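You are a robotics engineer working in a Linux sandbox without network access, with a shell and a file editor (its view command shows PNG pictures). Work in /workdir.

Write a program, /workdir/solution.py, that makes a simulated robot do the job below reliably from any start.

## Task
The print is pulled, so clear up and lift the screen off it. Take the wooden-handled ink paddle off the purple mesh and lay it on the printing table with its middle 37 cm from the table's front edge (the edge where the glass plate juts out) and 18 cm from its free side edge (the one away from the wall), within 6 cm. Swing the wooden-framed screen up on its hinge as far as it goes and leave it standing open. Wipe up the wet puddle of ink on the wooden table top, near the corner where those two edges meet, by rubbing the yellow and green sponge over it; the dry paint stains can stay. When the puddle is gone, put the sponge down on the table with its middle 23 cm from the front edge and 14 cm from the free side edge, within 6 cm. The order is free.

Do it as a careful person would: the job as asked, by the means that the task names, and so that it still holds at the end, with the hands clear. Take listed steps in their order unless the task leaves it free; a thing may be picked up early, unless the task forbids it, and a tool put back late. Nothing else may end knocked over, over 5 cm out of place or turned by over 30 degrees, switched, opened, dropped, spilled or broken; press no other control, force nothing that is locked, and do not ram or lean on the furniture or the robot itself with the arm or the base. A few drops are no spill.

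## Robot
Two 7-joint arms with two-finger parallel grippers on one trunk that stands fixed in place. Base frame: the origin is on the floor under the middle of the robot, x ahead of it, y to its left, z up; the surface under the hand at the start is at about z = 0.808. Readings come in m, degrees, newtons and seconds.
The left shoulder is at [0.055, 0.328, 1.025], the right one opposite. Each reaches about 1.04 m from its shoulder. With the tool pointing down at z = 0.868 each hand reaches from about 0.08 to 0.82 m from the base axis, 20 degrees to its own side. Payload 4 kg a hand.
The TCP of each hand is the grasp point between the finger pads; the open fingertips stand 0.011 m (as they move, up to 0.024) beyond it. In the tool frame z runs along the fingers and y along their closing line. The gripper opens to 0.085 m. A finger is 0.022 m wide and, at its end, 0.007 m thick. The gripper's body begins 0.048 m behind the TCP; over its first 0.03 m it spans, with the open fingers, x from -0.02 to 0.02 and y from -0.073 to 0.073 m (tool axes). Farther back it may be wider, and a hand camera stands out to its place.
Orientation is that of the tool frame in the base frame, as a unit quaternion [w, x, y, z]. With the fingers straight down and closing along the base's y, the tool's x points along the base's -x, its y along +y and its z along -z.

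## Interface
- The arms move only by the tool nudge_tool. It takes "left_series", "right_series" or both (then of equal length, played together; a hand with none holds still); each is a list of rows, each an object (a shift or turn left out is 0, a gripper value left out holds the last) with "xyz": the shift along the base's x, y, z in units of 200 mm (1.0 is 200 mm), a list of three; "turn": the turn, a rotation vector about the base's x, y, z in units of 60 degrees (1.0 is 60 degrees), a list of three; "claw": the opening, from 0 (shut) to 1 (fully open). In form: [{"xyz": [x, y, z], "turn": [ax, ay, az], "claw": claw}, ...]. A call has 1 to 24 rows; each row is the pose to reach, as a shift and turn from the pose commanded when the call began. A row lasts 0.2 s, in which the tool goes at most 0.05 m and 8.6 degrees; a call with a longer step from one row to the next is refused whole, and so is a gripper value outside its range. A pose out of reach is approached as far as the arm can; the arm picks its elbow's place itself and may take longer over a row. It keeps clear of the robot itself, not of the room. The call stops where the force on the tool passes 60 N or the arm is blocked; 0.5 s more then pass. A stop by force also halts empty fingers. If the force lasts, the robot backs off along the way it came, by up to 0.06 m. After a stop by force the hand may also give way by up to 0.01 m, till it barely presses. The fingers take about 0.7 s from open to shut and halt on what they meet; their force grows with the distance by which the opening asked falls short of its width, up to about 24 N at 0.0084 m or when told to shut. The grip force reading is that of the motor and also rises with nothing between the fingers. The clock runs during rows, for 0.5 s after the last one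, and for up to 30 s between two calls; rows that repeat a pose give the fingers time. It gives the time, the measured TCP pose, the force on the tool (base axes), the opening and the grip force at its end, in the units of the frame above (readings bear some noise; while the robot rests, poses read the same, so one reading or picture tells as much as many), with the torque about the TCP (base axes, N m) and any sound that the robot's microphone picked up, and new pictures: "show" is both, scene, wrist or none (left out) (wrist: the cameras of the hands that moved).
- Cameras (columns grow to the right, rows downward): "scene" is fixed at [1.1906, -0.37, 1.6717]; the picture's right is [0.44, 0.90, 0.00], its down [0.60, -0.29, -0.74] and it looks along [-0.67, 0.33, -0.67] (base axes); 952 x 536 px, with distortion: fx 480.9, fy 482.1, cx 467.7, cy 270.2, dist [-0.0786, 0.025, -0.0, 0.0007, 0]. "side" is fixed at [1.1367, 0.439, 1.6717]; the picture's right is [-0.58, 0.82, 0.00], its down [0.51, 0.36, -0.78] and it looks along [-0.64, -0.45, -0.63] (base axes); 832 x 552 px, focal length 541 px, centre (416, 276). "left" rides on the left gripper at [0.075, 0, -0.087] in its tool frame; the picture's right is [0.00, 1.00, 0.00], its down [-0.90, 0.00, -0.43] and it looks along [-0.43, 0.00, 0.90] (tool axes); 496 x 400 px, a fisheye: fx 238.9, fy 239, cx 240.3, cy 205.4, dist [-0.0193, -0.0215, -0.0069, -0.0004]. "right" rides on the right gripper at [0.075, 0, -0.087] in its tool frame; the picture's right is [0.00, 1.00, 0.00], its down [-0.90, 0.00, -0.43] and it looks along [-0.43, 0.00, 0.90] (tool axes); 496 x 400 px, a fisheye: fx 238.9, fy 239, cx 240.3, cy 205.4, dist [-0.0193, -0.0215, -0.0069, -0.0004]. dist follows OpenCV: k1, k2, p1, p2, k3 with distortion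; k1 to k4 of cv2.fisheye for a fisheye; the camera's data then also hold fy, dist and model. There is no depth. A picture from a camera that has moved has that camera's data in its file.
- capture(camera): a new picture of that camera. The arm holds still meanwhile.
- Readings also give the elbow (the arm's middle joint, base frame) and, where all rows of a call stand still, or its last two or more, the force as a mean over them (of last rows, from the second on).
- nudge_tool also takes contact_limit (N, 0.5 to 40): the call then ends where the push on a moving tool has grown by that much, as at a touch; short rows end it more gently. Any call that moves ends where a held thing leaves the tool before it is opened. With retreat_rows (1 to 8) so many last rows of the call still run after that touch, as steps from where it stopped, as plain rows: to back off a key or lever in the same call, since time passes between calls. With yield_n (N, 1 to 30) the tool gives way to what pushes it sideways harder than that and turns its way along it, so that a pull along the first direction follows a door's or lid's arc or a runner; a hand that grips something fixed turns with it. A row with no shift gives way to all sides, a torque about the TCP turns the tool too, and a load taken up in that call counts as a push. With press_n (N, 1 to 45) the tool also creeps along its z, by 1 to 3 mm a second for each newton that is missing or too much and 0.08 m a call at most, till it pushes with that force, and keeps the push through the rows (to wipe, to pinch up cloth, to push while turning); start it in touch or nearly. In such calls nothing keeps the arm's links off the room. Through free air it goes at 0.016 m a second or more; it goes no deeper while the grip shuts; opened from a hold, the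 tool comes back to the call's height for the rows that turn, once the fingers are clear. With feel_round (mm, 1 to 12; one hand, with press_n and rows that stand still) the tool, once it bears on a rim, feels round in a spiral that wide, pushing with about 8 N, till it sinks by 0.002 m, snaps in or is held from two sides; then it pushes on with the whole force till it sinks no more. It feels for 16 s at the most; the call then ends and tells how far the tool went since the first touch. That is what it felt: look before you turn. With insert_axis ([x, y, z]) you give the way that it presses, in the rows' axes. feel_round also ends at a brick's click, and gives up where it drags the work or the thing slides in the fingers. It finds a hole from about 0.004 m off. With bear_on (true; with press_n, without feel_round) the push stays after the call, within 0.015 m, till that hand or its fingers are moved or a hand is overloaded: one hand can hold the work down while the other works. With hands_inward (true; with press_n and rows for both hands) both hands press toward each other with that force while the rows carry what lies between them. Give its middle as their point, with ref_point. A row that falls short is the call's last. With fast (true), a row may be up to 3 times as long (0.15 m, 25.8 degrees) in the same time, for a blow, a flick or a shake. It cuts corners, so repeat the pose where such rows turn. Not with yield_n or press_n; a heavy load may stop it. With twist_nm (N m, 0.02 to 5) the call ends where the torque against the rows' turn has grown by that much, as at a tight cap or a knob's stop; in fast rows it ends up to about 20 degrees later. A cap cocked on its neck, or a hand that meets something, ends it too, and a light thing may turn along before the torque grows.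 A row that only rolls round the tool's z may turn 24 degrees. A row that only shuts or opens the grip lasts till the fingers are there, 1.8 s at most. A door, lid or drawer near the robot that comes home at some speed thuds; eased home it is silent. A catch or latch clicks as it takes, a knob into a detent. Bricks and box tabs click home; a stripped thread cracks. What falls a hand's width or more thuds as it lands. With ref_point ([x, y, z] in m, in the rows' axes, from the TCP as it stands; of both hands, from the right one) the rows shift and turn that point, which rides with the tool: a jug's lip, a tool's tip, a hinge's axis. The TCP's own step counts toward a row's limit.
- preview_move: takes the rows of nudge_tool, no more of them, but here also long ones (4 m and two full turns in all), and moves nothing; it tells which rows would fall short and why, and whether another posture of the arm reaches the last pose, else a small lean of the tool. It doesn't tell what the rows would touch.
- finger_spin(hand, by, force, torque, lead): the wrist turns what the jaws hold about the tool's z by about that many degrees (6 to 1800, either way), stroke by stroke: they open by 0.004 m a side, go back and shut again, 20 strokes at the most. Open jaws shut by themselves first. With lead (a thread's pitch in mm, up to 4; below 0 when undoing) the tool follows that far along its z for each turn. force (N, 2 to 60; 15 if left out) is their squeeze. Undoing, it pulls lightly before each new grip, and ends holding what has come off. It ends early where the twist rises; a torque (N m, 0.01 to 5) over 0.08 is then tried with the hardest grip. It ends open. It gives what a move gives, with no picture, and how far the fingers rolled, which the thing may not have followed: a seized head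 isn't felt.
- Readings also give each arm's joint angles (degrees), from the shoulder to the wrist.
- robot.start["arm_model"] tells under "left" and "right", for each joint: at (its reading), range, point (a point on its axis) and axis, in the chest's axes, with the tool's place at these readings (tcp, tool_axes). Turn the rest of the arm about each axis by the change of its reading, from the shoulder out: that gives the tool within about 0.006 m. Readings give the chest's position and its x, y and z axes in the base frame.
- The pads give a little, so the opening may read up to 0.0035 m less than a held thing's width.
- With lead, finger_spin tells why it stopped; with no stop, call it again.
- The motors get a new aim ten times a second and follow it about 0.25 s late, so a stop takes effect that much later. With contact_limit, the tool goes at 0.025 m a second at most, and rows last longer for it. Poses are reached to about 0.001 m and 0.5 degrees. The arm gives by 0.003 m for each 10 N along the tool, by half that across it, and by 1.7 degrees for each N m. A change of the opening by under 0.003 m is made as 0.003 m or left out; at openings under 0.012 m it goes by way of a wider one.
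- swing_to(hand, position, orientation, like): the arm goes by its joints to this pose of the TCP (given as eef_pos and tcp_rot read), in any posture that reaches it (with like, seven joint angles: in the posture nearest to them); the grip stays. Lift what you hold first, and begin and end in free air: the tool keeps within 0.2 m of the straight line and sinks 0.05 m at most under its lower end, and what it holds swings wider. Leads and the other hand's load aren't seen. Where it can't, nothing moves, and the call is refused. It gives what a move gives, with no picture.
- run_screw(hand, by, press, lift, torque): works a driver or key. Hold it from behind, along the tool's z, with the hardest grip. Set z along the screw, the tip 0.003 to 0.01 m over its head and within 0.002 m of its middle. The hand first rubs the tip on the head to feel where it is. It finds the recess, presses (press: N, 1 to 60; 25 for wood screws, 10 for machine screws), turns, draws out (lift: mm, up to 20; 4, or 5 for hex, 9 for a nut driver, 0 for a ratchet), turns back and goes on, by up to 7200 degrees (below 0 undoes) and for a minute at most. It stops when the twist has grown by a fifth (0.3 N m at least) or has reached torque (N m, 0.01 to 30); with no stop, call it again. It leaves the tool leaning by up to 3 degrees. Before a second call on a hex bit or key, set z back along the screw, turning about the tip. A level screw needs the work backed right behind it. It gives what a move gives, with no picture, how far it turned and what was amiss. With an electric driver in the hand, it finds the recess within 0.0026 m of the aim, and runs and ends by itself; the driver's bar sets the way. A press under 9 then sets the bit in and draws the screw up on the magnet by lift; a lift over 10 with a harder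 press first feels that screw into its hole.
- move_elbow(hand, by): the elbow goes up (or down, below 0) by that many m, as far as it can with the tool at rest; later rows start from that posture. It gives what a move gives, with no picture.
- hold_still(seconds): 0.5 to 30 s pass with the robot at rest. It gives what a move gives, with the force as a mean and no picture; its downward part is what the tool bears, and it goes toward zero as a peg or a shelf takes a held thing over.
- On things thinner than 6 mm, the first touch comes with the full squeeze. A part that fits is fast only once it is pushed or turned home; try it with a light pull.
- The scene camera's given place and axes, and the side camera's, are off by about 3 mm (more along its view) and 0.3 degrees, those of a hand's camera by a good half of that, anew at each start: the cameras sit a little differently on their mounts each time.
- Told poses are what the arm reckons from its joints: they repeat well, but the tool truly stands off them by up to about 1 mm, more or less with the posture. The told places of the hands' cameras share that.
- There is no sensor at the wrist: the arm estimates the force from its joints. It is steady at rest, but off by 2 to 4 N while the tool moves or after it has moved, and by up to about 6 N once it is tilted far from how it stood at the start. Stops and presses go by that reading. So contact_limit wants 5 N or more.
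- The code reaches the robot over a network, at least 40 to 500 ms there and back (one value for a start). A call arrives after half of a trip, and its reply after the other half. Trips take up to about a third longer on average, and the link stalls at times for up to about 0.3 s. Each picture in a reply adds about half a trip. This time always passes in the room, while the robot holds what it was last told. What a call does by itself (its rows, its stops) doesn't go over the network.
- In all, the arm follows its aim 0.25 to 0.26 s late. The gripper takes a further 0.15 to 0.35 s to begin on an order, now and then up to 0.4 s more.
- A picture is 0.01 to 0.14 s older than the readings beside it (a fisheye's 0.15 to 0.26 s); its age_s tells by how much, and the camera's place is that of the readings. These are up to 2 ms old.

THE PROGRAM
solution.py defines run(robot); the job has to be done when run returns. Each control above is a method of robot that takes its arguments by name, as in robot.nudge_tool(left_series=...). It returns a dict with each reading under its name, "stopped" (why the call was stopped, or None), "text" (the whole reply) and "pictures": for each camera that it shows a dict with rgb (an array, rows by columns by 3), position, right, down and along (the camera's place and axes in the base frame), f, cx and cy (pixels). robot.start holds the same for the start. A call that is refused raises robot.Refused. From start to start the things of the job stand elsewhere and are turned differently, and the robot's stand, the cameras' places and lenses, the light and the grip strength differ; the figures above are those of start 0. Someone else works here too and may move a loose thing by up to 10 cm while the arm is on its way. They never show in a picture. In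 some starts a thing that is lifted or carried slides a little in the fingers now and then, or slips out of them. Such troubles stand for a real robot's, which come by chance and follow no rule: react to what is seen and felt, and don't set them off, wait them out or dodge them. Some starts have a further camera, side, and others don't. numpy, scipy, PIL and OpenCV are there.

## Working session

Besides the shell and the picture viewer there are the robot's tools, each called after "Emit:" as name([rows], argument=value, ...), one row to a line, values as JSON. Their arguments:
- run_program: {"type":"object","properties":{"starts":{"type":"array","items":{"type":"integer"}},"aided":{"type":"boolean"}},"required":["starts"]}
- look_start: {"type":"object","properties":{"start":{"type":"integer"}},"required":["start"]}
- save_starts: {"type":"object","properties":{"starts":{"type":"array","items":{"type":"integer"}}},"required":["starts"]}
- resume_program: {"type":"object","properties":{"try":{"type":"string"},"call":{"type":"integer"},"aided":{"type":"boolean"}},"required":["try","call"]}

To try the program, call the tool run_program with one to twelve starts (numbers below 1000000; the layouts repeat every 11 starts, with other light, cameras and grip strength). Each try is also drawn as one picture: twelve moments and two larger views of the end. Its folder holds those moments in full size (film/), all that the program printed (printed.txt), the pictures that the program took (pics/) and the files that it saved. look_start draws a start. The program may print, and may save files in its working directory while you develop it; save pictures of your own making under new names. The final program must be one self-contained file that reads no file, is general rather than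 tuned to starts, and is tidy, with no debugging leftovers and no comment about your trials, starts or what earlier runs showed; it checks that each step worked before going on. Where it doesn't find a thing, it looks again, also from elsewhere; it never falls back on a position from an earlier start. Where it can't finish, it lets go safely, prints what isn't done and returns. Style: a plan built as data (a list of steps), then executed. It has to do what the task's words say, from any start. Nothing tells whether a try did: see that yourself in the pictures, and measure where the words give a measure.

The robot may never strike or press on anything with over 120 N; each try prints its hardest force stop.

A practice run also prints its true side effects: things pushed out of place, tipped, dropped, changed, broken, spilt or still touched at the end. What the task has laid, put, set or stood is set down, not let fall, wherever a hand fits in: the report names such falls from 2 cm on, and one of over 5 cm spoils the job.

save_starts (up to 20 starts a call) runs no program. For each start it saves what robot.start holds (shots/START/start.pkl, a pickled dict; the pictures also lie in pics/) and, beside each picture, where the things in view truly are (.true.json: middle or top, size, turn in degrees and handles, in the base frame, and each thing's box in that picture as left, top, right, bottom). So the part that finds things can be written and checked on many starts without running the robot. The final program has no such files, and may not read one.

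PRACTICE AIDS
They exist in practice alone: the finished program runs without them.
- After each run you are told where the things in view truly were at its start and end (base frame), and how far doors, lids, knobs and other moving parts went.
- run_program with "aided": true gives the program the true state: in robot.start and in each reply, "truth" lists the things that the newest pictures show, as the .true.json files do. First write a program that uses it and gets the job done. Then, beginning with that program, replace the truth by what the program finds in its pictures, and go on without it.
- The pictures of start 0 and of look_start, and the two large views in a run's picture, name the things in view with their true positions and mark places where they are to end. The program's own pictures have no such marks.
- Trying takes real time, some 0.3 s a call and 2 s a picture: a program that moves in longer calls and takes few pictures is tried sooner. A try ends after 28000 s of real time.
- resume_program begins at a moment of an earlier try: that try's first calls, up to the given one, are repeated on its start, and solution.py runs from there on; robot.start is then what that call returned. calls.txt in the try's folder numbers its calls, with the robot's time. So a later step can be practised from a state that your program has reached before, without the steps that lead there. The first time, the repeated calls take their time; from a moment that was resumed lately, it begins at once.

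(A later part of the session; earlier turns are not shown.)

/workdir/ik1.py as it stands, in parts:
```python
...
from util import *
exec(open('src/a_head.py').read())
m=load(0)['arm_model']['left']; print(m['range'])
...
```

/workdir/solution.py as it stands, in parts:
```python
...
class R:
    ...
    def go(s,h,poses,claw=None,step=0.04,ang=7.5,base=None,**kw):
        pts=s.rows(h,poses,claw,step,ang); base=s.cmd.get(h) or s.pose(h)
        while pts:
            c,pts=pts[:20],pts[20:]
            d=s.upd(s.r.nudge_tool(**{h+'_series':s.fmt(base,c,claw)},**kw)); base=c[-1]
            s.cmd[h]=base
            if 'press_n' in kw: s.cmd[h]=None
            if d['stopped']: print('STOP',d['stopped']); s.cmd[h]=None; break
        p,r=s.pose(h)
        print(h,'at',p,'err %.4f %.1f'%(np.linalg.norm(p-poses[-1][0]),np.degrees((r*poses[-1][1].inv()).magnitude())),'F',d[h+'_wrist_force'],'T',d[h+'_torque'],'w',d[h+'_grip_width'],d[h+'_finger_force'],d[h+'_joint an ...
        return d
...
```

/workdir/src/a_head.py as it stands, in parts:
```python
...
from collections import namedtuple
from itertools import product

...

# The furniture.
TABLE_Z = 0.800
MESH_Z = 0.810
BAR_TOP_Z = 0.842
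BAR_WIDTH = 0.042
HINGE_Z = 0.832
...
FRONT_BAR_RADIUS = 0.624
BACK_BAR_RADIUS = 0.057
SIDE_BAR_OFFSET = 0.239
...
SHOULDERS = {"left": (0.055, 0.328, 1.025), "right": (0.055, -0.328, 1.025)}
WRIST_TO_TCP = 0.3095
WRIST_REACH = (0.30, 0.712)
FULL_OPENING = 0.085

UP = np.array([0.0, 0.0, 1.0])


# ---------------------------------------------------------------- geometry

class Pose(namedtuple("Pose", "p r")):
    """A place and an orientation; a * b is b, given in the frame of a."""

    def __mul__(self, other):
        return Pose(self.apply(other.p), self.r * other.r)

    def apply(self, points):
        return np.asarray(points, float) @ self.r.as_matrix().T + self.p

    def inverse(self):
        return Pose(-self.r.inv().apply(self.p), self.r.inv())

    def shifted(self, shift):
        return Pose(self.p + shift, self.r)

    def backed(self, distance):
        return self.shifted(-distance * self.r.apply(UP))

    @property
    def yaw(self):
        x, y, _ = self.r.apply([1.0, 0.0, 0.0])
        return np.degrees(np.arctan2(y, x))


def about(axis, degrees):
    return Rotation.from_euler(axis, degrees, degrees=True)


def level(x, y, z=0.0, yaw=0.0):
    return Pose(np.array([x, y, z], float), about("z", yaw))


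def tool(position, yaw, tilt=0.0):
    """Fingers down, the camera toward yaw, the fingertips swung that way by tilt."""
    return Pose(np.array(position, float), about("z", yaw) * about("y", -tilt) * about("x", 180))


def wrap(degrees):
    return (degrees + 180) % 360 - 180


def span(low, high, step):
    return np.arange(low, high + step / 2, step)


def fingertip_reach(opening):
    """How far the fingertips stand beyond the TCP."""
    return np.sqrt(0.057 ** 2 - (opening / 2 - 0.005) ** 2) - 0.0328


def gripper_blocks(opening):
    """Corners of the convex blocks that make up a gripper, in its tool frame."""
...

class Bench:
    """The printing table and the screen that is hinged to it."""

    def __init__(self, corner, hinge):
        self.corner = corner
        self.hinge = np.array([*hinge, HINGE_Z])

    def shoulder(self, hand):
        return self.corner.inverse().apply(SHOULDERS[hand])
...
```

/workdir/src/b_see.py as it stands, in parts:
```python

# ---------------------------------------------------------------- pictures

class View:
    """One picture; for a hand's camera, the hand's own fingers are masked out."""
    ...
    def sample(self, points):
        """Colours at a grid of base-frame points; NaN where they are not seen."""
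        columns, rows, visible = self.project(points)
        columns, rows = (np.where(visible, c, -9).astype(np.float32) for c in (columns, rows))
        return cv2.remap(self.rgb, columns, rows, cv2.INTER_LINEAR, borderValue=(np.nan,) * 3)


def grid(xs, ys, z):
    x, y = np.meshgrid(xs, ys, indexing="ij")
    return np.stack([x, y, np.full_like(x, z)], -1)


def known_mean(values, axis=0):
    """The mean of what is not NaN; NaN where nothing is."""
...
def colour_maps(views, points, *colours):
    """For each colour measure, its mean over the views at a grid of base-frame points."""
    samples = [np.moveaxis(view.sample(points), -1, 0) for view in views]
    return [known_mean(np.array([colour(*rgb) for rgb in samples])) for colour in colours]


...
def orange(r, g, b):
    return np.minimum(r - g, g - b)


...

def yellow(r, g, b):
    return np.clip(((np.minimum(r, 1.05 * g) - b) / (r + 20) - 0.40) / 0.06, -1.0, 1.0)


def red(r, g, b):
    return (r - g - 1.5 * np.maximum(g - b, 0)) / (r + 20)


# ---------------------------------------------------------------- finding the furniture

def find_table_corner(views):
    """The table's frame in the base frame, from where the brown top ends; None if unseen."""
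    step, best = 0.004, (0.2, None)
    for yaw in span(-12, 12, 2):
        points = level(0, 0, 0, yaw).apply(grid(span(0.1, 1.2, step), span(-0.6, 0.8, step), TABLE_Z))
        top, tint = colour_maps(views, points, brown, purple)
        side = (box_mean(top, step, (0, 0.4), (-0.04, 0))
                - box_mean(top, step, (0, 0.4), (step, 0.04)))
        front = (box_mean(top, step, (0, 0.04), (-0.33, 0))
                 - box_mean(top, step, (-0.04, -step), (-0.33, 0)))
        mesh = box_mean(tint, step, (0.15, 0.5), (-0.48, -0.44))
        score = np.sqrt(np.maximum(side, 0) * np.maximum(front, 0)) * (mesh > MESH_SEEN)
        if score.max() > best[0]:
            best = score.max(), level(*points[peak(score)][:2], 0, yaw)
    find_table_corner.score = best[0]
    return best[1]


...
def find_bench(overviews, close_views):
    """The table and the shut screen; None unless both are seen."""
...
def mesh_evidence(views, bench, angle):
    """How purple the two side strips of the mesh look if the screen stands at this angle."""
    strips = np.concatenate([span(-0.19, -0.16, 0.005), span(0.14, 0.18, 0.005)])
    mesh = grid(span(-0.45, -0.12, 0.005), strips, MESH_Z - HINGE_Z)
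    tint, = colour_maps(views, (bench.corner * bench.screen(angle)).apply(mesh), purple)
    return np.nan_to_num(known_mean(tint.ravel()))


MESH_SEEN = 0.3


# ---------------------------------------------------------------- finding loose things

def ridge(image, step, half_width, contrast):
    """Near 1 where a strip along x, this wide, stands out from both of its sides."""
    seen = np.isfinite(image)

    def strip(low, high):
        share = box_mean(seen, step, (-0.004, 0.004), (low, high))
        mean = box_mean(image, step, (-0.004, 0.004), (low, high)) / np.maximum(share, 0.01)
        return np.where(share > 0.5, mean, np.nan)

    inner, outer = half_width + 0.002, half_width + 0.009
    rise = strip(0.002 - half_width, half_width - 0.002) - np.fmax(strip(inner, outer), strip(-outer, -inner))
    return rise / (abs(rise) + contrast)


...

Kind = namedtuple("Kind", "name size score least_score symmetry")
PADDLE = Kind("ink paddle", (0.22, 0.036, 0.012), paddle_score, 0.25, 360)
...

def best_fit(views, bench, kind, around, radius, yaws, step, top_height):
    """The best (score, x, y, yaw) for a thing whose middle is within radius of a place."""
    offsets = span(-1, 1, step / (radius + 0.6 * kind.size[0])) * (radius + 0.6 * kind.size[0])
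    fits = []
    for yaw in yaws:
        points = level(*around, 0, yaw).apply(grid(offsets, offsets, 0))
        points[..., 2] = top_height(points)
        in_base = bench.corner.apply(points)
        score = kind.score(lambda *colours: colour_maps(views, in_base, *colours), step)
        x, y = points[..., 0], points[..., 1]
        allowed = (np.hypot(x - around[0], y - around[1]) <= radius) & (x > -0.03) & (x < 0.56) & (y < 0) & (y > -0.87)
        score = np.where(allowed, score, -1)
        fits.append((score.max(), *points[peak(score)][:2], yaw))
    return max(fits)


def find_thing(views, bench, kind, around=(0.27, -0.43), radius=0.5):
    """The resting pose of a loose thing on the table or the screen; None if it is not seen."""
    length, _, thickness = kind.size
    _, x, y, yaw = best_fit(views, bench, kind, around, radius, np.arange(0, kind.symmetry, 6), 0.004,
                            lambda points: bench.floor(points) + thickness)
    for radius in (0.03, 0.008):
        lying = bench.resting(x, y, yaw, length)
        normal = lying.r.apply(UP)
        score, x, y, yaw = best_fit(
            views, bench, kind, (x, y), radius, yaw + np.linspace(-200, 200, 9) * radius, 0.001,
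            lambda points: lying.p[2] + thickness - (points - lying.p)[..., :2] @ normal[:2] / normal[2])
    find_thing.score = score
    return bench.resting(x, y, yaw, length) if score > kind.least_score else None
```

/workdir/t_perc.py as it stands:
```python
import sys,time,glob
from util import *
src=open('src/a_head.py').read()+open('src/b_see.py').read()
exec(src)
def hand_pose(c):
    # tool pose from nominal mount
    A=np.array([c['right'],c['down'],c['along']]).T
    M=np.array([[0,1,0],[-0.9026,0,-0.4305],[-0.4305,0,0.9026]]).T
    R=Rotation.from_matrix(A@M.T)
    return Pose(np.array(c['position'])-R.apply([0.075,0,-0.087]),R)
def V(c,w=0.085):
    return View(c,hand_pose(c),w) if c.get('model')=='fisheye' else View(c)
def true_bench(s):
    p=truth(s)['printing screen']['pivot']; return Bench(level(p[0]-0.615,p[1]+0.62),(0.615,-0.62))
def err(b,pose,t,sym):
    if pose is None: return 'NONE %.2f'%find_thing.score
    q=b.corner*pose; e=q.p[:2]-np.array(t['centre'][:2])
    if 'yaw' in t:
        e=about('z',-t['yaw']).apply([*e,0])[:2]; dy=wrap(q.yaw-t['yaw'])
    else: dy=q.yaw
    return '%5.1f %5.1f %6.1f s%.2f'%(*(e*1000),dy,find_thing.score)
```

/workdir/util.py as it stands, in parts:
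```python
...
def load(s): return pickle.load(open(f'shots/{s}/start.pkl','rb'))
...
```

```bash
cd /workdir && python - <<'E'
s=open('src/a_head.py').read()
i=s.index("class Bench:")
s=s[:i]+'''def gripper_points(opening):
    """Points all over a gripper, in its tool frame."""
    shares = np.linspace(0, 1, 4)[:, None, None, None]
    return np.concatenate([(shares * block + (1 - shares) * block[:, None]).reshape(-1, 3)
                           for block in gripper_blocks(opening)])


def grid(xs, ys, z):
    x, y = np.meshgrid(xs, ys, indexing="ij")
    return np.stack([x, y, np.full_like(x, z)], -1)


def underside_points(size):
    return grid(np.linspace(-0.5, 0.5, 15) * size[0], np.linspace(-0.5, 0.5, 3) * size[1], 0).reshape(-1, 3)


def interpolate(start, path, step, turn_step):
    """Poses from start through those of path, no farther apart than the steps."""
    poses = []
    for end in path:
        shift, turn = end.p - start.p, (end.r * start.r.inv()).as_rotvec(degrees=True)
        count = int(np.ceil(max(np.linalg.norm(shift) / step, np.linalg.norm(turn) / turn_step, 1)))
        poses += [Pose(start.p + share * shift, Rotation.from_rotvec(share * turn, degrees=True) * start.r)
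                  for share in np.arange(1, count + 1) / count]
        start = end
    return poses


class Bench:
    """The printing table, the screen that is hinged to it and the loose things last seen there."""

    def __init__(self, corner, hinge):
        self.corner = corner
        self.hinge = np.array([*hinge, HINGE_Z])
        self.things = {}

    def shoulder(self, hand):
        return self.corner.inverse().apply(SHOULDERS[hand])

    def screen(self, angle):
        """The screen's own frame, with its origin on the hinge, at an opening angle."""
        return Pose(self.hinge, about("y", angle))

    def depth_in_screen(self, points):
        """How far points lie inside the middle line of the shut screen's bars."""
        radius = self.hinge[0] - points[..., 0]
        sideways = SIDE_BAR_OFFSET - abs(points[..., 1] - self.hinge[1])
        return np.minimum(np.minimum(FRONT_BAR_RADIUS - radius, radius - BACK_BAR_RADIUS), sideways)

    def floor(self, points):
        """Height of the mesh or the table top under points."""
        return np.where(self.depth_in_screen(points) > 0, MESH_Z, TABLE_Z)

    def height(self, points, handled, margin):
        """Like floor, but with the bars and all things except the handled one, widened by margin."""
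        on_bar = abs(self.depth_in_screen(points)) < BAR_WIDTH / 2 + margin
        height = np.where(on_bar, BAR_TOP_Z, self.floor(points))
        for kind, lying in self.things.items():
            if kind is not handled:
                over = (abs(lying.inverse().apply(points)[..., :2]) < np.array(kind.size[:2]) / 2 + margin).all(-1)
                height = np.where(over, np.maximum(height, lying.p[2] + kind.size[2]), height)
        return height

    def rise_needed(self, points, handled, margin):
        """How far points must go up so that none lies in anything; below 0 if they are clear."""
        return (self.height(points, handled, margin) - points[..., 2]).max()

    def resting(self, kind, x, y, yaw):
        """The pose of the underside of a thing that lies there, perhaps with one end on a bar."""
        along = np.linspace(-0.5, 0.5, 45) * kind.size[0]
        ground = self.height(level(x, y, 0, yaw).apply(np.outer(along, [1, 0, 0])), kind, -0.008)
        slopes = np.array(sorted(span(-0.5, 0.5, 0.02), key=abs))
        middles = (ground - np.outer(slopes, along)).max(axis=1)
        best = np.argmin(middles.round(4))
        pitch = -np.degrees(np.arctan(slopes[best]))
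        return Pose(np.array([x, y, middles[best]]), about("z", yaw) * about("y", pitch))
'''
s=s.replace('''    @property
    def yaw(self):''','''    def near(self, other, distance, degrees):
        turn = np.degrees((self.r * other.r.inv()).magnitude())
        return np.linalg.norm(self.p - other.p) < distance and turn < degrees

    @property
    def yaw(self):''')
s=s.replace('''# The furniture.''','''# The job: where the middles of the things are to end.
PADDLE_GOAL = (0.37, -0.18)
SPONGE_GOAL = (0.23, -0.14)
GOAL_TOLERANCE = 0.035

# The furniture.''')
s=s.replace('''UP = np.array([0.0, 0.0, 1.0])
''','''UP = np.array([0.0, 0.0, 1.0])


class Trouble(Exception):
    """A step went wrong in a way that another attempt may mend."""
''')
open('src/a_head.py','w').write(s)

s=open('src/b_see.py').read()
s=s.replace('''def grid(xs, ys, z):
    x, y = np.meshgrid(xs, ys, indexing="ij")
    return np.stack([x, y, np.full_like(x, z)], -1)


''','')
s=s.replace("np.fmax(strip","np.maximum(strip")
s=s.replace("    return np.minimum(r - g, g - b)\n","    return np.maximum(np.minimum(r - g, g - b), 0)\n")
i=s.index("def yellow("); j=s.index("def red(")
s=s[:i]+s[j:]
s=s.replace('''

MESH_SEEN = 0.3
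''','''

def find_screen_angle(views, bench):
    """How far the screen stands open; None if its mesh is not seen."""
    angles = span(0, 90, 1)
    evidence = np.array([mesh_evidence(views, bench, angle) for angle in angles])
    evidence = ndimage.uniform_filter1d(evidence, 5, mode="nearest")
    find_screen_angle.ev = evidence
    return angles[evidence.argmax()] if evidence.max() > MESH_SEEN else None
''')
s=s.replace('''# ---------------------------------------------------------------- finding the furniture
''','''# ---------------------------------------------------------------- finding the furniture

MESH_SEEN = 0.3

''')
i=s.index("Kind = namedtuple"); j=s.index("def best_fit")
s=s[:i]+'''# grip_points lie along the length; openings are for the approach, widest first; squeeze is the
# opening asked while holding; held is the range in which the opening then reads; tip_gap is how
# far the fingertips stay above what the thing lies on.
Kind = namedtuple("Kind", "name size symmetry score least_score grip_points openings squeeze held tip_gap tilts")
PADDLE = Kind("ink paddle", (0.22, 0.036, 0.012), 360, paddle_score, 0.3,
              (-0.01, 0.01, -0.035, -0.06, -0.085), (0.05, 0.036), 0.0, (0.012, 0.030), 0.0025, (0, 15, 25, 35, 42))
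SPONGE = Kind("sponge", (0.09, 0.06, 0.032), 180, sponge_score, 0.45,
              (0.0, -0.012, 0.012), (0.085, 0.075), 0.04, (0.0409, 0.065), 0.008, (0, 15, 30))


'''+s[j:]
s=s.replace("    length, _, thickness = kind.size\n","    thickness = kind.size[2]\n").replace("bench.resting(x, y, yaw, length)","bench.resting(kind, x, y, yaw)")
s+='''

class Ink:
    """Tells wet red ink from dry red stains on the front part of the table."""

    STEP = 0.002
    LEAST_PUDDLE, LEAST_TRACE, LARGEST_STAIN = 12e-4, 0.5e-4, 7e-4

    def __init__(self, bench):
        self.bench = bench
        self.points = grid(span(0.004, 0.4, self.STEP), span(-0.355, -0.004, self.STEP), TABLE_Z)
        self.watched = None
        self.wet = None

    def grown(self, mask, distance):
        return ndimage.distance_transform_edt(~mask) * self.STEP <= distance

    def redness(self, views):
        """The most that any view shows, as glare can whiten wet ink in one of them."""
        maps = [colour_maps([view], self.bench.corner.apply(self.points), red)[0] for view in views]
        return ndimage.gaussian_filter(np.nan_to_num(maps).max(axis=0), 0.7)

    def patches(self, mask, least_area):
        labels, count = ndimage.label(mask)
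        patches = (labels == label for label in range(1, count + 1))
        return [patch for patch in patches if patch.sum() * self.STEP ** 2 >= least_area]

    def find_puddle(self, views):
        """Takes the largest red patch as the puddle and the other red spots as dry stains."""
        redness = self.redness(views)
        puddle = max(self.patches(redness > 0.25, self.LEAST_PUDDLE), key=np.sum, default=None)
        if puddle is not None:
            stains = (redness > 0.2) & ~self.grown(puddle, 0.008)
            self.watched = self.grown(puddle, 0.09) & ~self.grown(stains, 0.006) | puddle
            self.wet = puddle
        return puddle is not None

    def update(self, views, just_rubbed=False):
        """Notes what is still red; a small patch that a rub has not changed is a dry stain."""
        wet = np.zeros_like(self.wet)
        for patch in self.patches((self.redness(views) > 0.25) & self.watched, self.LEAST_TRACE):
            before = self.wet & self.grown(patch, 0.01)
            unchanged = (patch & before).sum() > 0.5 * (patch | before).sum()
            if just_rubbed and unchanged and patch.sum() * self.STEP ** 2 < self.LARGEST_STAIN:
                self.watched &= ~self.grown(patch, 0.006)
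            else:
                wet |= patch
        self.wet = wet

    def extent(self):
        """The middle and the half widths of the box round the wet ink."""
        spots = self.points[self.wet][:, :2]
        return (spots.max(0) + spots.min(0)) / 2, np.ptp(spots, axis=0) / 2
'''
open('src/b_see.py','w').write(s)
E
cat > src/c_move.py <<'E'


# ---------------------------------------------------------------- moving a hand

class Hand:
    """One arm. Its poses are given in frame, which is the table's once that has been found."""

    def __init__(self, robot, name):
        self.robot, self.name = robot, name
        self.frame = level(0, 0)
        self.note(robot.start)
        self.aim = self.measured

    def note(self, reply):
        w, x, y, z = reply[f"{self.name}_tcp_rot"]
        self.measured = Pose(np.array(reply[f"{self.name}_eef_pos"], float), Rotation.from_quat([x, y, z, w]))
        self.opening = reply[f"{self.name}_grip_width"]
        self.force = np.array(reply[f"{self.name}_wrist_force"], float)
        self.joints = np.array(reply[f"{self.name}_joint angles"], float)
        self.reply = reply  # DEBUG

    @property
    def pose(self):
        return self.frame.inverse() * self.measured

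    def series(self, poses, **claw):
        rows = [{"xyz": ((pose.p - self.aim.p) / 0.2).tolist(),
                 "turn": ((pose.r * self.aim.r.inv()).as_rotvec(degrees=True) / 60).tolist(), **claw}
                for pose in poses]
        return {f"{self.name}_series": rows}

    def can_follow(self, path):
        reply = self.robot.preview_move(**self.series([self.frame * pose for pose in path]))
        if "would fall short" in reply["text"]: log("preview", reply["text"][:300])  # DEBUG
        return "would fall short" not in reply["text"]

    def try_move(self, path, step=0.04, opening=None, in_touch=False, **limits):
        """Moves through the poses of path; returns why it ended early, or None."""
        claw = {} if opening is None else {"claw": opening / FULL_OPENING}
        poses = interpolate(self.aim, [self.frame * pose for pose in path], step, 7.5)
        poses.append(poses[-1])
        for first in range(0, len(poses), 24):
            part = poses[first:first + 24]
            reply = self.robot.nudge_tool(**self.series(part, **claw), **limits)
            self.note(reply)
            trouble = reply["stopped"] or (None if self.measured.near(part[-1], 0.01, 4) else "out of reach")
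            self.aim = part[-1] if in_touch and not trouble else self.measured
            log(self.name, "move", self.pose.p.round(3), "F", self.force, "w", self.opening, reply[self.name + "_finger_force"], self.joints.round().astype(int), trouble, reply.get("sound", ""), level=1 if trouble or reply.get("sound") else 2)  # DEBUG
            if trouble:
                return trouble
        return None

    def move(self, path, **options):
        trouble = self.try_move(path, **options)
        if trouble:
            raise Trouble(f"{self.name} hand: {trouble}")

    def grip(self, opening):
        self.note(self.robot.nudge_tool(**{f"{self.name}_series": [{"claw": opening / FULL_OPENING}]}))
        log(self.name, "grip", opening, self.opening, self.reply[self.name + "_finger_force"], "F", self.force, level=1)  # DEBUG

    def swing(self, pose, posture):
        goal = self.frame * pose
        x, y, z, w = goal.r.as_quat().tolist()
        self.note(self.robot.swing_to(hand=self.name, position=goal.p.tolist(), orientation=[w, x, y, z],
                                      like=list(posture)))
        self.aim = self.measured
        log(self.name, "swing", self.joints.round().astype(int), self.reply["stopped"], level=1)  # DEBUG
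        if not self.measured.near(goal, 0.01, 4):
            raise Trouble(f"{self.name} hand: did not arrive")

    def go_to(self, pose, opening=FULL_OPENING):
        """Goes to a pose in free air and ends with the elbow up."""
        elbow_up = abs(self.joints[2]) < 45 and abs(self.joints[6]) < 150
        if elbow_up and not self.pose.near(pose, 0.005, 2):
            self.try_move([pose], opening=opening)
        if abs(self.joints[2]) > 25 or not self.pose.near(pose, 0.005, 2):
            self.swing(pose, ELBOW_UP)
        if abs(self.opening - opening) > 0.005:
            self.grip(opening)

    def look(self):
        return View(self.robot.capture(camera=self.name)["pictures"][self.name], self.measured, self.opening)


# ---------------------------------------------------------------- choosing grasps

Grasp = namedtuple("Grasp", "cost pose opening")
Transfer = namedtuple("Transfer", "hand grasp target")
Destination = namedtuple("Destination", "hand spot tool_yaws")


def in_reach(bench, hand, pose):
    distance = np.linalg.norm(pose.backed(WRIST_TO_TCP).p - bench.shoulder(hand))
    return WRIST_REACH[0] < distance < WRIST_REACH[1]


def bearing(start, end):
    return np.degrees(np.arctan2(end[1] - start[1], end[0] - start[0]))


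def with_tips_at(point, yaw, tilt, opening):
    """The tool pose that puts the fingertips over a point, their lowest edge at its height."""
    lowest_edge = 0.011 * np.sin(np.radians(tilt))
    return tool(point + lowest_edge * UP, yaw, tilt).backed(fingertip_reach(opening))


def grasps(bench, hand, kind, lying):
    """The grasps across a lying thing that the hand reaches without touching anything else."""
    outward = bearing(bench.shoulder(hand), lying.p)
    closed = kind.held[0]
    for along, flip, tilt, opening in product(kind.grip_points, (0, 180), kind.tilts, kind.openings):
        point, yaw = lying.apply([along, 0, 0]), lying.yaw + flip
        aside = abs(wrap(yaw - outward))
        if aside > 115:
            continue
        pose = with_tips_at(point, yaw, tilt, closed)
        hand_points = np.concatenate([gripper_points(opening), gripper_points(closed)])
        rise = max(bench.rise_needed(pose.apply(hand_points), kind, 0.005) + kind.tip_gap, -0.008)
        pose = pose.shifted(rise * UP)
        if rise < kind.tip_gap + 0.002 and in_reach(bench, hand, pose):
            cost = tilt / 30 + abs(along) / 0.04 + (aside / 100) ** 2 + 2 * kind.openings.index(opening)
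            yield Grasp(cost, pose, opening)


def transfers(bench, hand, kind, lying, destination):
    """The ways to bring a thing to a destination with one grasp, the best first."""
    found = []
    height = bench.floor(np.array(destination.spot))
    for grasp in grasps(bench, hand.name, kind, lying):
        hold = lying.inverse() * grasp.pose
        hand_points = hold.apply(gripper_points(grasp.opening))
        points = np.concatenate([underside_points(kind.size), hand_points])
        for rank, yaw in enumerate(destination.tool_yaws):
            target = level(*destination.spot, height, yaw - hold.yaw)
            target = target.shifted(max(height + 0.001 - target.apply(hand_points)[:, 2].min(), 0) * UP)
            fits = bench.rise_needed(target.apply(points), kind, 0.01) < 0.001
            if fits and in_reach(bench, hand.name, target * hold):
                found.append((grasp.cost + rank / 2, Transfer(hand, grasp, target)))
                break
    return [transfer for _, transfer in sorted(found, key=lambda entry: entry[0])]


def drag_strokes(bench, hand, kind, lying, spot):
    """Pairs of tool poses: fingertips pressed on a thing's top, then drawn toward a spot."""
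    for tilt, along in product((15, 30, 42), kind.grip_points):
        point = lying.apply([along, 0, kind.size[2] - DRAG_DEPTH])
        start = with_tips_at(point, bearing(bench.shoulder(hand), point), tilt, DRAG_OPENING)
        pull = np.array([*(spot - point[:2]), 0])
        end = start.shifted(pull * min(1, 0.15 / (np.linalg.norm(pull) + 1e-6)))
        track = interpolate(start, [start, end], 0.02, 90)
        if all(in_reach(bench, hand, pose) and
               bench.rise_needed(pose.apply(gripper_points(DRAG_OPENING)), kind, 0.004) < 0 for pose in track):
            yield start, end


def spiral(middle, half_widths):
    """Places for the sponge's middle: once round the ink's rim, then inward, gathering it up."""
    radii = np.clip(half_widths + (0.004, 0.012), 0.02, 0.09)
    turns = np.linspace(0, max(2.0, radii.max() / 0.024), 200)
    shrink = np.clip((turns[-1] - turns) / (turns[-1] - 0.9), 0, 1)
    angles = 2 * np.pi * turns
    places = middle + radii * shrink[:, None] * np.stack([np.cos(angles), np.sin(angles)], -1)
    places = np.clip(places, *RUBBING_AREA)
    travelled = np.concatenate([[0], np.cumsum(np.linalg.norm(np.diff(places, axis=0), axis=1))])
    stations = span(0, travelled[-1], RUBBING_STEP)
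    return np.stack([np.interp(stations, travelled, places[:, axis]) for axis in (0, 1)], -1)


def bar_grip(bench, angle):
    """The right hand's pose on the screen's front bar."""
    return bench.screen(angle) * tool((-FRONT_BAR_RADIUS, -0.05, 0.008), -90)


def corner_push(bench, angle):
    """The left hand's pose with its shut fingertips under the screen's front left corner."""
    screen = bench.screen(angle)
    share = np.clip((angle - HANDOVER_ANGLE) / 53, 0, 1)
    pose = tool(screen.apply([0.004 - FRONT_BAR_RADIUS, SIDE_BAR_OFFSET - 0.009, MESH_Z - HINGE_Z]),
                -80 + 52 * share, 90 + 15 * share)
    normal = pose.r.inv().apply(screen.r.apply(UP))
    touching_point = [*(np.clip(5 * normal[:2], -1, 1) * (0.011, 0.007)), fingertip_reach(0)]
    return pose.shifted(-pose.r.apply(touching_point))
E
cat > src/d_job.py <<'E'


# ---------------------------------------------------------------- the job

Load = namedtuple("Load", "hand kind hold opening")

EXPECTED_CORNER = level(0.48, 0.37)
LOOK_POSES = {"left": tool((0.03, -0.17, 1.08), 0, 25), "right": tool((0.06, -0.62, 1.12), 0, 25)}
LOOK_SHIFTS = ((0.0, 0.0, 0.0), (0.08, 0.04, -0.03), (-0.06, -0.04, 0.06))
PARK_POSES = {"left": tool((-0.08, -0.04, 1.10), 0, 15), "right": tool((-0.15, -0.76, 1.12), 0, 0)}
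INK_WATCH_POSE = tool((0.11, -0.48, 1.0), 90, 45)
SCREEN_WATCH_POSE = tool((0.15, -0.27, 1.20), -42, 90)
SPONGE_ASIDE = (0.27, -0.085, TABLE_Z + 0.015)

SPONGE_DESTINATIONS = [Destination("left", SPONGE_GOAL, (20, 0, -20, 45, -45))]
PADDLE_DESTINATIONS = [Destination("left", PADDLE_GOAL, (22, 12, 30, 0, -12)),
                       Destination("right", (0.17, -0.54), (-32, -20, -45)),
                       Destination("left", (0.17, -0.54), (-32, -45))]


class Job:
    def __init__(self, robot):
        self.robot = robot
        self.hands = {name: Hand(robot, name) for name in SHOULDERS}
        self.left, self.right = self.hands["left"], self.hands["right"]
        self.fixed_cameras = [name for name in ("scene", "side") if name in robot.start["pictures"]]
        self.bench = self.ink = self.load = self.views = None
        self.screen_moved = self.screen_at_stop = False

    # Looking.

    def fixed_views(self):
        return [View(self.robot.capture(camera=name)["pictures"][name]) for name in self.fixed_cameras]

    def overview(self, shift=LOOK_SHIFTS[0]):
        """Pictures from both hands above the table; kept until something is touched."""
        if self.views is None or self.views[0] != shift:
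            poses = {name: pose.shifted(shift) for name, pose in LOOK_POSES.items()}
            if self.screen_moved:
                poses["right"] = PARK_POSES["right"]
            for name in ("left", "right"):
                self.hands[name].go_to(poses[name])
            self.views = shift, [self.left.look(), self.right.look()]
        return self.views[1]

    def locate(self, kind):
        """Where a thing lies now; looks from other places and with other cameras if need be."""
        self.bench.things.pop(kind, None)

        def sightings():
            for shift in LOOK_SHIFTS:
                views = self.overview(shift)
                yield views
                yield from ([view] for view in views)
                yield from ([view] for view in self.fixed_views())

        for views in sightings():
            lying = find_thing(views, self.bench, kind)
            log("locate", kind.name, show(self, kind, lying))  # DEBUG
            if lying is not None:
                self.bench.things[kind] = lying
                return lying
        raise Trouble(f"the {kind.name} is not to be seen")

    def lies_at(self, kind, spot):
        return self.load is None and np.linalg.norm(self.locate(kind).p[:2] - spot) < GOAL_TOLERANCE

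    def screen_angle(self):
        self.right.go_to(PARK_POSES["right"])
        for shift in LOOK_SHIFTS:
            self.left.move([SCREEN_WATCH_POSE.shifted(shift)], opening=FULL_OPENING)
            angle = find_screen_angle([self.left.look(), *self.fixed_views()], self.bench)
            log("screen angle", angle, find_screen_angle.ev[::4].round(2))  # DEBUG
            if angle is not None:
                return angle
        raise Trouble("the screen is not to be seen")

    # Handling loose things.

    def make_room_for(self, hand):
        self.views = None
        other = self.right if hand is self.left else self.left
        other.go_to(PARK_POSES[other.name])

    def choose_transfer(self, kind, lying, destinations):
        for destination in destinations:
            hand = self.hands[destination.hand]
            for transfer in transfers(self.bench, hand, kind, lying, destination)[:5]:
                grasp = transfer.grasp.pose
                release = transfer.target * lying.inverse() * grasp
                self.make_room_for(hand)
                if hand.can_follow([grasp.backed(HOVER), grasp, grasp.shifted(0.05 * UP), release]):
                    return transfer
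        return None

    def look_closely(self, hand, kind, expected):
        """The thing's pose from the hand above it, since it may have been moved meanwhile."""
        lying = find_thing([hand.look()], self.bench, kind, expected.p[:2], 0.13)
        log("close", kind.name, show(self, kind, lying))  # DEBUG
        if lying is None:
            raise Trouble(f"the {kind.name} is no longer where it was")
        if kind.symmetry == 180 and abs(wrap(lying.yaw - expected.yaw)) > 90:
            lying = lying * level(0, 0, 0, 180)
        self.bench.things[kind] = lying
        return lying

    def drag(self, kind, lying, destinations):
        """Slides a thing that cannot be grasped where it lies to a handier place."""
        on_mesh = self.bench.depth_in_screen(lying.p) > 0
        destination = destinations[1 if on_mesh and len(destinations) > 1 else 0]
        hand = self.hands[destination.hand]
        self.make_room_for(hand)
        for _ in range(3):
            start, end = next(drag_strokes(self.bench, hand.name, kind, lying, destination.spot), (None, None))
            if start is None:
                break
            if hand.pose.near(start.backed(HOVER), 0.025, 20):
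                log("drag", start.p.round(3), end.p.round(3))  # DEBUG
                hand.move([start.backed(0.03)], opening=DRAG_OPENING)
                hand.try_move([start], contact_limit=7)
                hand.try_move([Pose(np.array([*end.p[:2], hand.pose.p[2]]), end.r)], step=0.012)
                hand.move([hand.pose.shifted(HOVER * UP)])
                return
            hand.move([start.backed(HOVER)], opening=FULL_OPENING)
            lying = self.look_closely(hand, kind, lying)
        raise Trouble(f"the {kind.name} is out of reach")

    def pick_up(self, kind, destinations):
        """Grasps a thing so that it can be put down at one of the destinations; returns that pose."""
        lying, last_look = self.locate(kind), None
        for _ in range(8):
            transfer = self.choose_transfer(kind, lying, destinations)
            if transfer is None:
                self.drag(kind, lying, destinations)
                lying, last_look = self.locate(kind), None
                continue
            hand, grasp, target = transfer
            log("transfer", hand.name, "grip", (lying.inverse() * grasp.pose).p.round(3), "yaw %.0f tilt %.0f" % (grasp.pose.yaw, np.degrees(np.arccos(-grasp.pose.r.apply(UP)[2]))), grasp.opening, "->", target.p.round(3), "%.0f" % target.yaw)  # DEBUG
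            hand.move([grasp.pose.backed(HOVER)], opening=grasp.opening)
            if last_look and last_look[0] is hand and last_look[1].near(lying, 0.025, 12):
                break
            last_look, lying = (hand, lying), self.look_closely(hand, kind, lying)
        else:
            raise Trouble(f"found no way to grasp the {kind.name}")
        hand.move([grasp.pose], contact_limit=TOUCH_FORCE)
        self.load = Load(hand, kind, lying.inverse() * grasp.pose, grasp.opening)
        hand.grip(kind.squeeze)
        self.check_hold()
        return target

    def check_hold(self):
        hand, kind = self.load[:2]
        if not kind.held[0] <= hand.opening <= kind.held[1]:
            raise Trouble(f"the {kind.name} is not in the hand")

    def carry(self, target):
        """Takes the held thing to just above target, close over whatever lies on the way."""
        hand, kind, hold, _ = self.load
        start = hand.pose * hold.inverse()
        track = interpolate(start, [start, target], 0.015, 5)
        points = np.concatenate([underside_points(kind.size), hold.apply(gripper_points(hand.opening))])
        rises = np.array([self.bench.rise_needed(pose.apply(points), kind, 0.012) for pose in track])
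        apart = abs(np.subtract.outer(range(len(track)), range(len(track))))
        rises = (rises - 0.012 * np.maximum(apart - 1, 0)).max(axis=1) + CARRY_CLEARANCE
        hand.move([pose.shifted(max(rise, 0) * UP) * hold for pose, rise in zip(track, rises)], step=0.02)
        self.check_hold()

    def put_down(self, target):
        hand, _, hold, _ = self.load
        hand.try_move([target.shifted(0.001 * UP) * hold], contact_limit=TOUCH_FORCE)
        self.let_go()

    def let_go(self):
        hand, opening = self.load.hand, self.load.opening
        self.load = self.views = None
        hand.grip(opening)
        hand.move([hand.pose.backed(0.04), hand.pose.backed(0.04).shifted(0.06 * UP)], step=0.02)

    def recover(self):
        """Sets down what is still held, right where it is, and lifts the hands off the work."""
        self.views = None
        if self.load is not None:
            hand, kind, hold, _ = self.load
            if kind.held[0] <= hand.opening <= kind.held[1]:
                carried = hand.pose * hold.inverse()
                gap = -self.bench.rise_needed(carried.apply(underside_points(kind.size)), kind, 0)
                self.put_down(carried.shifted(-gap * UP))
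            else:
                self.let_go()
        for hand in self.hands.values():
            if hand.pose.p[2] < 0.9:
                hand.move([hand.pose.backed(0.04), hand.pose.backed(0.04).shifted(0.06 * UP)], step=0.02)

    # The steps and their checks.

    def survey(self):
        for hand in self.hands.values():
            hand.frame = EXPECTED_CORNER
        fixed = [View(self.robot.start["pictures"][name]) for name in self.fixed_cameras]
        for shift in LOOK_SHIFTS:
            views = self.overview(shift)
            self.bench = find_bench(views + fixed, views)
            if self.bench is not None:
                break
        else:
            raise Trouble("the table and the screen are not to be seen")
        log("bench", self.bench.corner.p, self.bench.corner.yaw, self.bench.hinge)  # DEBUG
        for hand in self.hands.values():
            hand.frame = self.bench.corner

    def bench_is_known(self):
        return self.bench is not None

    def find_puddle(self):
        ink = Ink(self.bench)
        if not any(ink.find_puddle(self.overview(shift) + self.fixed_views()) for shift in LOOK_SHIFTS):
            raise Trouble("the puddle is not to be seen")
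        self.ink = ink
        log("puddle", ink.wet.sum() * 0.04, ink.extent()); dump(ink, self.views[1])  # DEBUG

    def puddle_is_known(self):
        return self.ink is not None

    def wipe(self):
        self.pick_up(SPONGE, SPONGE_DESTINATIONS)
        hand, hold = self.load.hand, self.load.hold
        for _ in range(5):
            track = [level(x, y, TABLE_Z, -hold.yaw) for x, y in spiral(*self.ink.extent())]
            self.carry(track[0])
            hand.try_move([track[0] * hold], step=0.005, in_touch=True, contact_limit=15)
            hand.move([pose * hold for pose in track], in_touch=True)
            self.carry(level(*SPONGE_ASIDE, -25 - hold.yaw))
            self.right.move([INK_WATCH_POSE])
            views = [self.right.look(), *self.fixed_views()]
            self.ink.update(views, just_rubbed=True)
            log("ink left", self.ink.wet.sum() * 0.04, self.ink.wet.any() and self.ink.extent()); dump(self.ink, views)  # DEBUG
            if not self.ink.wet.any():
                return
        raise Trouble("ink is left after rubbing")

    def puddle_is_gone(self):
        if self.load is None and not self.ink.wet.any():
            self.ink.update(self.overview()[:1])
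            log("ink check", self.ink.wet.sum() * 0.04); dump(self.ink, self.views[1])  # DEBUG
        return not self.ink.wet.any()

    def put_sponge_down(self):
        if self.load is None:
            target = self.pick_up(SPONGE, SPONGE_DESTINATIONS)
        else:
            target = level(*SPONGE_GOAL, TABLE_Z, SPONGE_DESTINATIONS[0].tool_yaws[0] - self.load.hold.yaw)
        self.carry(target)
        self.put_down(target)

    def sponge_is_in_place(self):
        return self.lies_at(SPONGE, SPONGE_GOAL)

    def move_paddle(self):
        target = self.pick_up(PADDLE, PADDLE_DESTINATIONS[:1 if self.screen_moved else None])
        self.carry(target)
        self.put_down(target)

    def paddle_is_in_place(self):
        return self.lies_at(PADDLE, PADDLE_GOAL)

    def paddle_is_off_the_screen(self):
        outline = self.locate(PADDLE).apply(underside_points(PADDLE.size))
        return (self.bench.depth_in_screen(outline) < -BAR_WIDTH / 2).all()

    def lift_by_front_bar(self):
        """Raises the screen a little with the right hand and hands it over to the left fingertips."""
        bench, left, right = self.bench, self.left, self.right
        arc = [bar_grip(bench, angle) for angle in span(0, HANDOVER_ANGLE, 1.5)]
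        right.move([arc[0].backed(0.09)], opening=0.08)
        right.move([arc[0]], contact_limit=TOUCH_FORCE)
        try:
            right.grip(0)
            if abs(right.opening - BAR_WIDTH) > 0.006:
                raise Trouble("missed the screen's front bar")
            right.move(arc, in_touch=True)
            self.reach_under_screen(HANDOVER_ANGLE)
        except Trouble:
            left.try_move([left.pose.backed(0.08)])
            right.try_move([pose for pose in arc[::-1] if pose.p[2] <= right.pose.p[2] + 0.002], in_touch=True)
            raise
        finally:
            right.grip(0.08)
            right.move([right.pose.backed(0.07), PARK_POSES["right"]])

    def reach_under_screen(self, angle):
        below = corner_push(self.bench, angle - 2)
        self.left.move([below.backed(0.08)])
        self.left.move([below], contact_limit=TOUCH_FORCE)
        self.left.move([corner_push(self.bench, angle - 0.1)], step=0.005, in_touch=True)

    def push_to_stop(self, angle):
        """Pushes the screen on from this angle; returns the angle at which it will go no farther."""
        left, bench = self.left, self.bench
        angles = span(angle, 80, 0.25)
        track = [corner_push(bench, a) for a in angles]
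        left.move([pose for pose, a in zip(track[::6], angles[::6]) if a <= max(55, angle)], in_touch=True)
        stops = []
        for _ in range(6):
            reached = np.argmin([np.linalg.norm(pose.p - left.pose.p) for pose in track])
            left.move([track[max(reached - 6, 0)]], in_touch=True)
            ending = left.try_move(track[reached::4], in_touch=True, contact_limit=STOP_FORCE)
            stops.append(angles[np.argmin([np.linalg.norm(pose.p - left.pose.p) for pose in track])])
            log("push", stops[-1], ending)  # DEBUG
            if ending in (None, "out of reach"):
                break
            if len(stops) > 1 and abs(stops[-1] - stops[-2]) < 0.6:
                return stops[-1]
        raise Trouble("did not feel the screen's stop")

    def open_screen(self):
        angle = self.screen_angle() if self.screen_moved else 0
        if angle < HANDOVER_ANGLE and not self.paddle_is_off_the_screen():
            raise Trouble("the paddle still lies on the screen")
        self.make_room_for(self.left)
        self.left.go_to(LOOK_POSES["left"], opening=0)
        self.left.swing(corner_push(self.bench, HANDOVER_ANGLE).backed(0.1).shifted(0.05 * UP), REACHING_SIDEWAYS)
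        self.screen_moved, self.screen_at_stop = True, None
        try:
            if angle < HANDOVER_ANGLE:
                angle = HANDOVER_ANGLE
                self.lift_by_front_bar()
            else:
                angle = max(angle - 10, HANDOVER_ANGLE)
                self.reach_under_screen(angle)
            self.screen_at_stop = self.push_to_stop(angle)
        finally:
            self.left.move([self.left.pose.backed(0.03), self.left.pose.backed(0.1)], step=0.015)

    def screen_stands_open(self):
        return bool(self.screen_at_stop) and abs(self.screen_angle() - self.screen_at_stop) < 10

    def stand_clear(self):
        self.recover()
        for name, hand in self.hands.items():
            hand.go_to(PARK_POSES[name])


Step = namedtuple("Step", "what act is_done needs attempts")

PLAN = [
    Step("find the table and the screen", Job.survey, Job.bench_is_known, None, 2),
    Step("find the puddle", Job.find_puddle, Job.puddle_is_known, Job.bench_is_known, 1),
    Step("wipe up the puddle with the sponge", Job.wipe, Job.puddle_is_gone, Job.puddle_is_known, 6),
    Step("put the sponge in its place", Job.put_sponge_down, Job.sponge_is_in_place, Job.bench_is_known, 5),
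    Step("lay the paddle in its place", Job.move_paddle, Job.paddle_is_in_place, Job.bench_is_known, 9),
    Step("swing the screen open", Job.open_screen, Job.screen_stands_open, Job.bench_is_known, 3),
]


def carry_out(job, step):
    """Acts until the step's check passes; returns whether it does and whether it took any action."""
    if step.needs is not None and not step.needs(job):
        return False, False
    for attempt in range(step.attempts + 1):
        try:
            if step.is_done(job):
                return True, attempt > 0
            if attempt < step.attempts:
                log("==", step.what, attempt, job.left.reply["clock"])  # DEBUG
                step.act(job)
        except (Trouble, job.robot.Refused) as trouble:
            print(f"{step.what}: {trouble}")
            with suppress(Trouble, job.robot.Refused):
                job.recover()
    return False, True


def run(robot):
    job = Job(robot)
    for _ in range(3):
        results = [carry_out(job, step) for step in PLAN]
        if not any(acted for _, acted in results):
            break
    with suppress(Trouble, robot.Refused):
        job.stand_clear()
    undone = [step.what for step, (done, _) in zip(PLAN, results) if not done]
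    print("Not done: " + "; ".join(undone) if undone else "The job is done.")
E
python - <<'E'
s=open('/workdir/src/a_head.py').read()
s=s.replace("from itertools import product","from contextlib import suppress\nfrom itertools import product")
s=s.replace("FULL_OPENING = 0.085\n","""FULL_OPENING = 0.085
ELBOW_UP = (5, 15, 0, 85, 0, 55, 0)
REACHING_SIDEWAYS = (-10, 45, 0, 120, 90, -90, 0)

# How things are handled.
HOVER = 0.10
TOUCH_FORCE = 8
STOP_FORCE = 8
CARRY_CLEARANCE = 0.012
DRAG_OPENING = 0.014
DRAG_DEPTH = 0.006
RUBBING_STEP = 0.0065
RUBBING_AREA = ((0.05, -0.30), (0.36, -0.04))
HANDOVER_ANGLE = 15
""")
open('/workdir/src/a_head.py','w').write(s)
E
cat > src/z_debug.py <<'E'


VERB = 1
_LOG = open("log.txt", "w")
_N = [0]
def log(*a, level=1):
    print(*a, file=_LOG, flush=True)
def show(job, kind, lying):
    if lying is None: return "None %.2f" % find_thing.score
    q = job.bench.corner * lying
    return "table %s base %s yaw %.1f pitch %.0f score %.2f" % (lying.p.round(3), q.p[:2].round(4), q.yaw, np.degrees(np.arccos(min(1, lying.r.apply(UP)[2]))), find_thing.score)
def dump(ink, views):
    ims = [np.nan_to_num(v.sample(ink.bench.corner.apply(ink.points))).astype("u1") for v in views]
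    m = np.dstack([ink.wet * 255, ink.watched * 80, np.clip(ink.redness(views) * 500, 0, 255)]).astype("u1")
    _N[0] += 1
    cv2.imwrite("ink_%02d.png" % _N[0], np.hstack([m] + ims)[..., ::-1])
E
cat > build.py <<'E'
import sys,re
s=''.join(open(f'src/{n}.py').read() for n in('a_head','b_see','c_move','d_job'))
if len(sys.argv)>1 and sys.argv[1]=='final':
    s=''.join(l for l in s.splitlines(True) if '# DEBUG' not in l)
else:
    s+=open('src/z_debug.py').read()
    if len(sys.argv)>1: s+=open(sys.argv[1]).read()
open('solution.py','w').write(s)
E
sed -i 's/    find_thing.score = score$/    find_thing.score = score  # DEBUG/; s/    find_screen_angle.ev = evidence$/    find_screen_angle.ev = evidence  # DEBUG/; s/    find_table_corner.score = best\[0\]$/    find_table_corner.score = best[0]  # DEBUG/' src/b_see.py
python build.py && python -c "import ast;ast.parse(open('solution.py').read())" && wc -l solution.py && python t1.py | cut -c1-200 | head -4
```

```text
1078 solution.py
0 corner [-2.  0.] yaw 0.00 front [1.  1.5] mesh 0.90 c 0.74 t0.7 | P  -2.0  -2.0   -0.4 s0.66 t2.3 | H   0.0   1.0    0.0 s0.69 | S  -1.5   2.2   56.3 s0.99
2 corner [ 0. -2.] yaw 0.00 front [ 0.5 -1. ] mesh 0.96 c 0.63 t0.7 | P  -3.2   0.3    0.6 s0.54 t2.1 | H   1.1   2.9    0.6 s0.53 | S  -1.2  -0.4   16.5 s0.99
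3 corner [ 2. -2.] yaw -0.25 front [0.5 3.5] mesh 0.91 c 0.74 t0.6 | P  -3.5   1.7   -0.4 s0.56 t2.1 | H  -5.0  -1.1    0.7 s0.72 | S   0.5   1.1   60.9 s1.00
8 corner [2. 2.] yaw 0.25 front [ 1.5 -3. ] mesh 0.91 c 0.70 t0.7 | P   3.8  -3.6   -0.6 s0.65 t2.0 | H  -3.9   0.1   -1.2 s0.58 | S  -0.6   4.1    0.6 s1.00
```

Emit:
run_program(starts=[0])

```text
start 0: the program ran to its end; ended at 381 s after 141 calls; force stops 0; side effects: none; picture: runs/010_start0/film.png
truly, at the start (base frame, m): ink paddle middle [0.729, -0.237, 0.816], turned -90.0 degrees; left side of the printing table top [0.66, 0.14, 0.8], turned -90.0 degrees; printing screen middle [0.719, -0.303, 0.825], turned to -0.0 degrees (shut 0.0, open 68.0); sponge middle [0.699, 0.207, 0.816]; black shirt panel middle [0.604, -0.356, 0.805], its own corners [[0.34, -0.156, 0.805], [0.336, -0.554, 0.805], [0.869, -0.528, 0.805], [0.869, -0.191, 0.805]], 100% lying open
truly, at the end (base frame, m): ink paddle middle [0.791, 0.137, 0.806], turned -158.0 degrees; left side of the printing table top [0.66, 0.14, 0.8], turned -90.0 degrees; printing screen middle [0.916, -0.303, 1.132], turned to 68.0 degrees (shut 0.0, open 68.0); sponge middle [0.656, 0.179, 0.816]
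truly, parts that move: printing screen turns from 0 (shut) to 68 (open) degrees: -0 at the start, -0 to 68 on the way, 68 at the end
lay the paddle in its place: left hand: stopped in row 22 (left hand): the held thing left the tool; the commanded pose is now the measured one
lay the paddle in its place: left hand: stopped in row 7 (left hand): the held thing left the tool; the commanded pose is now the measured one
The job is done.
```

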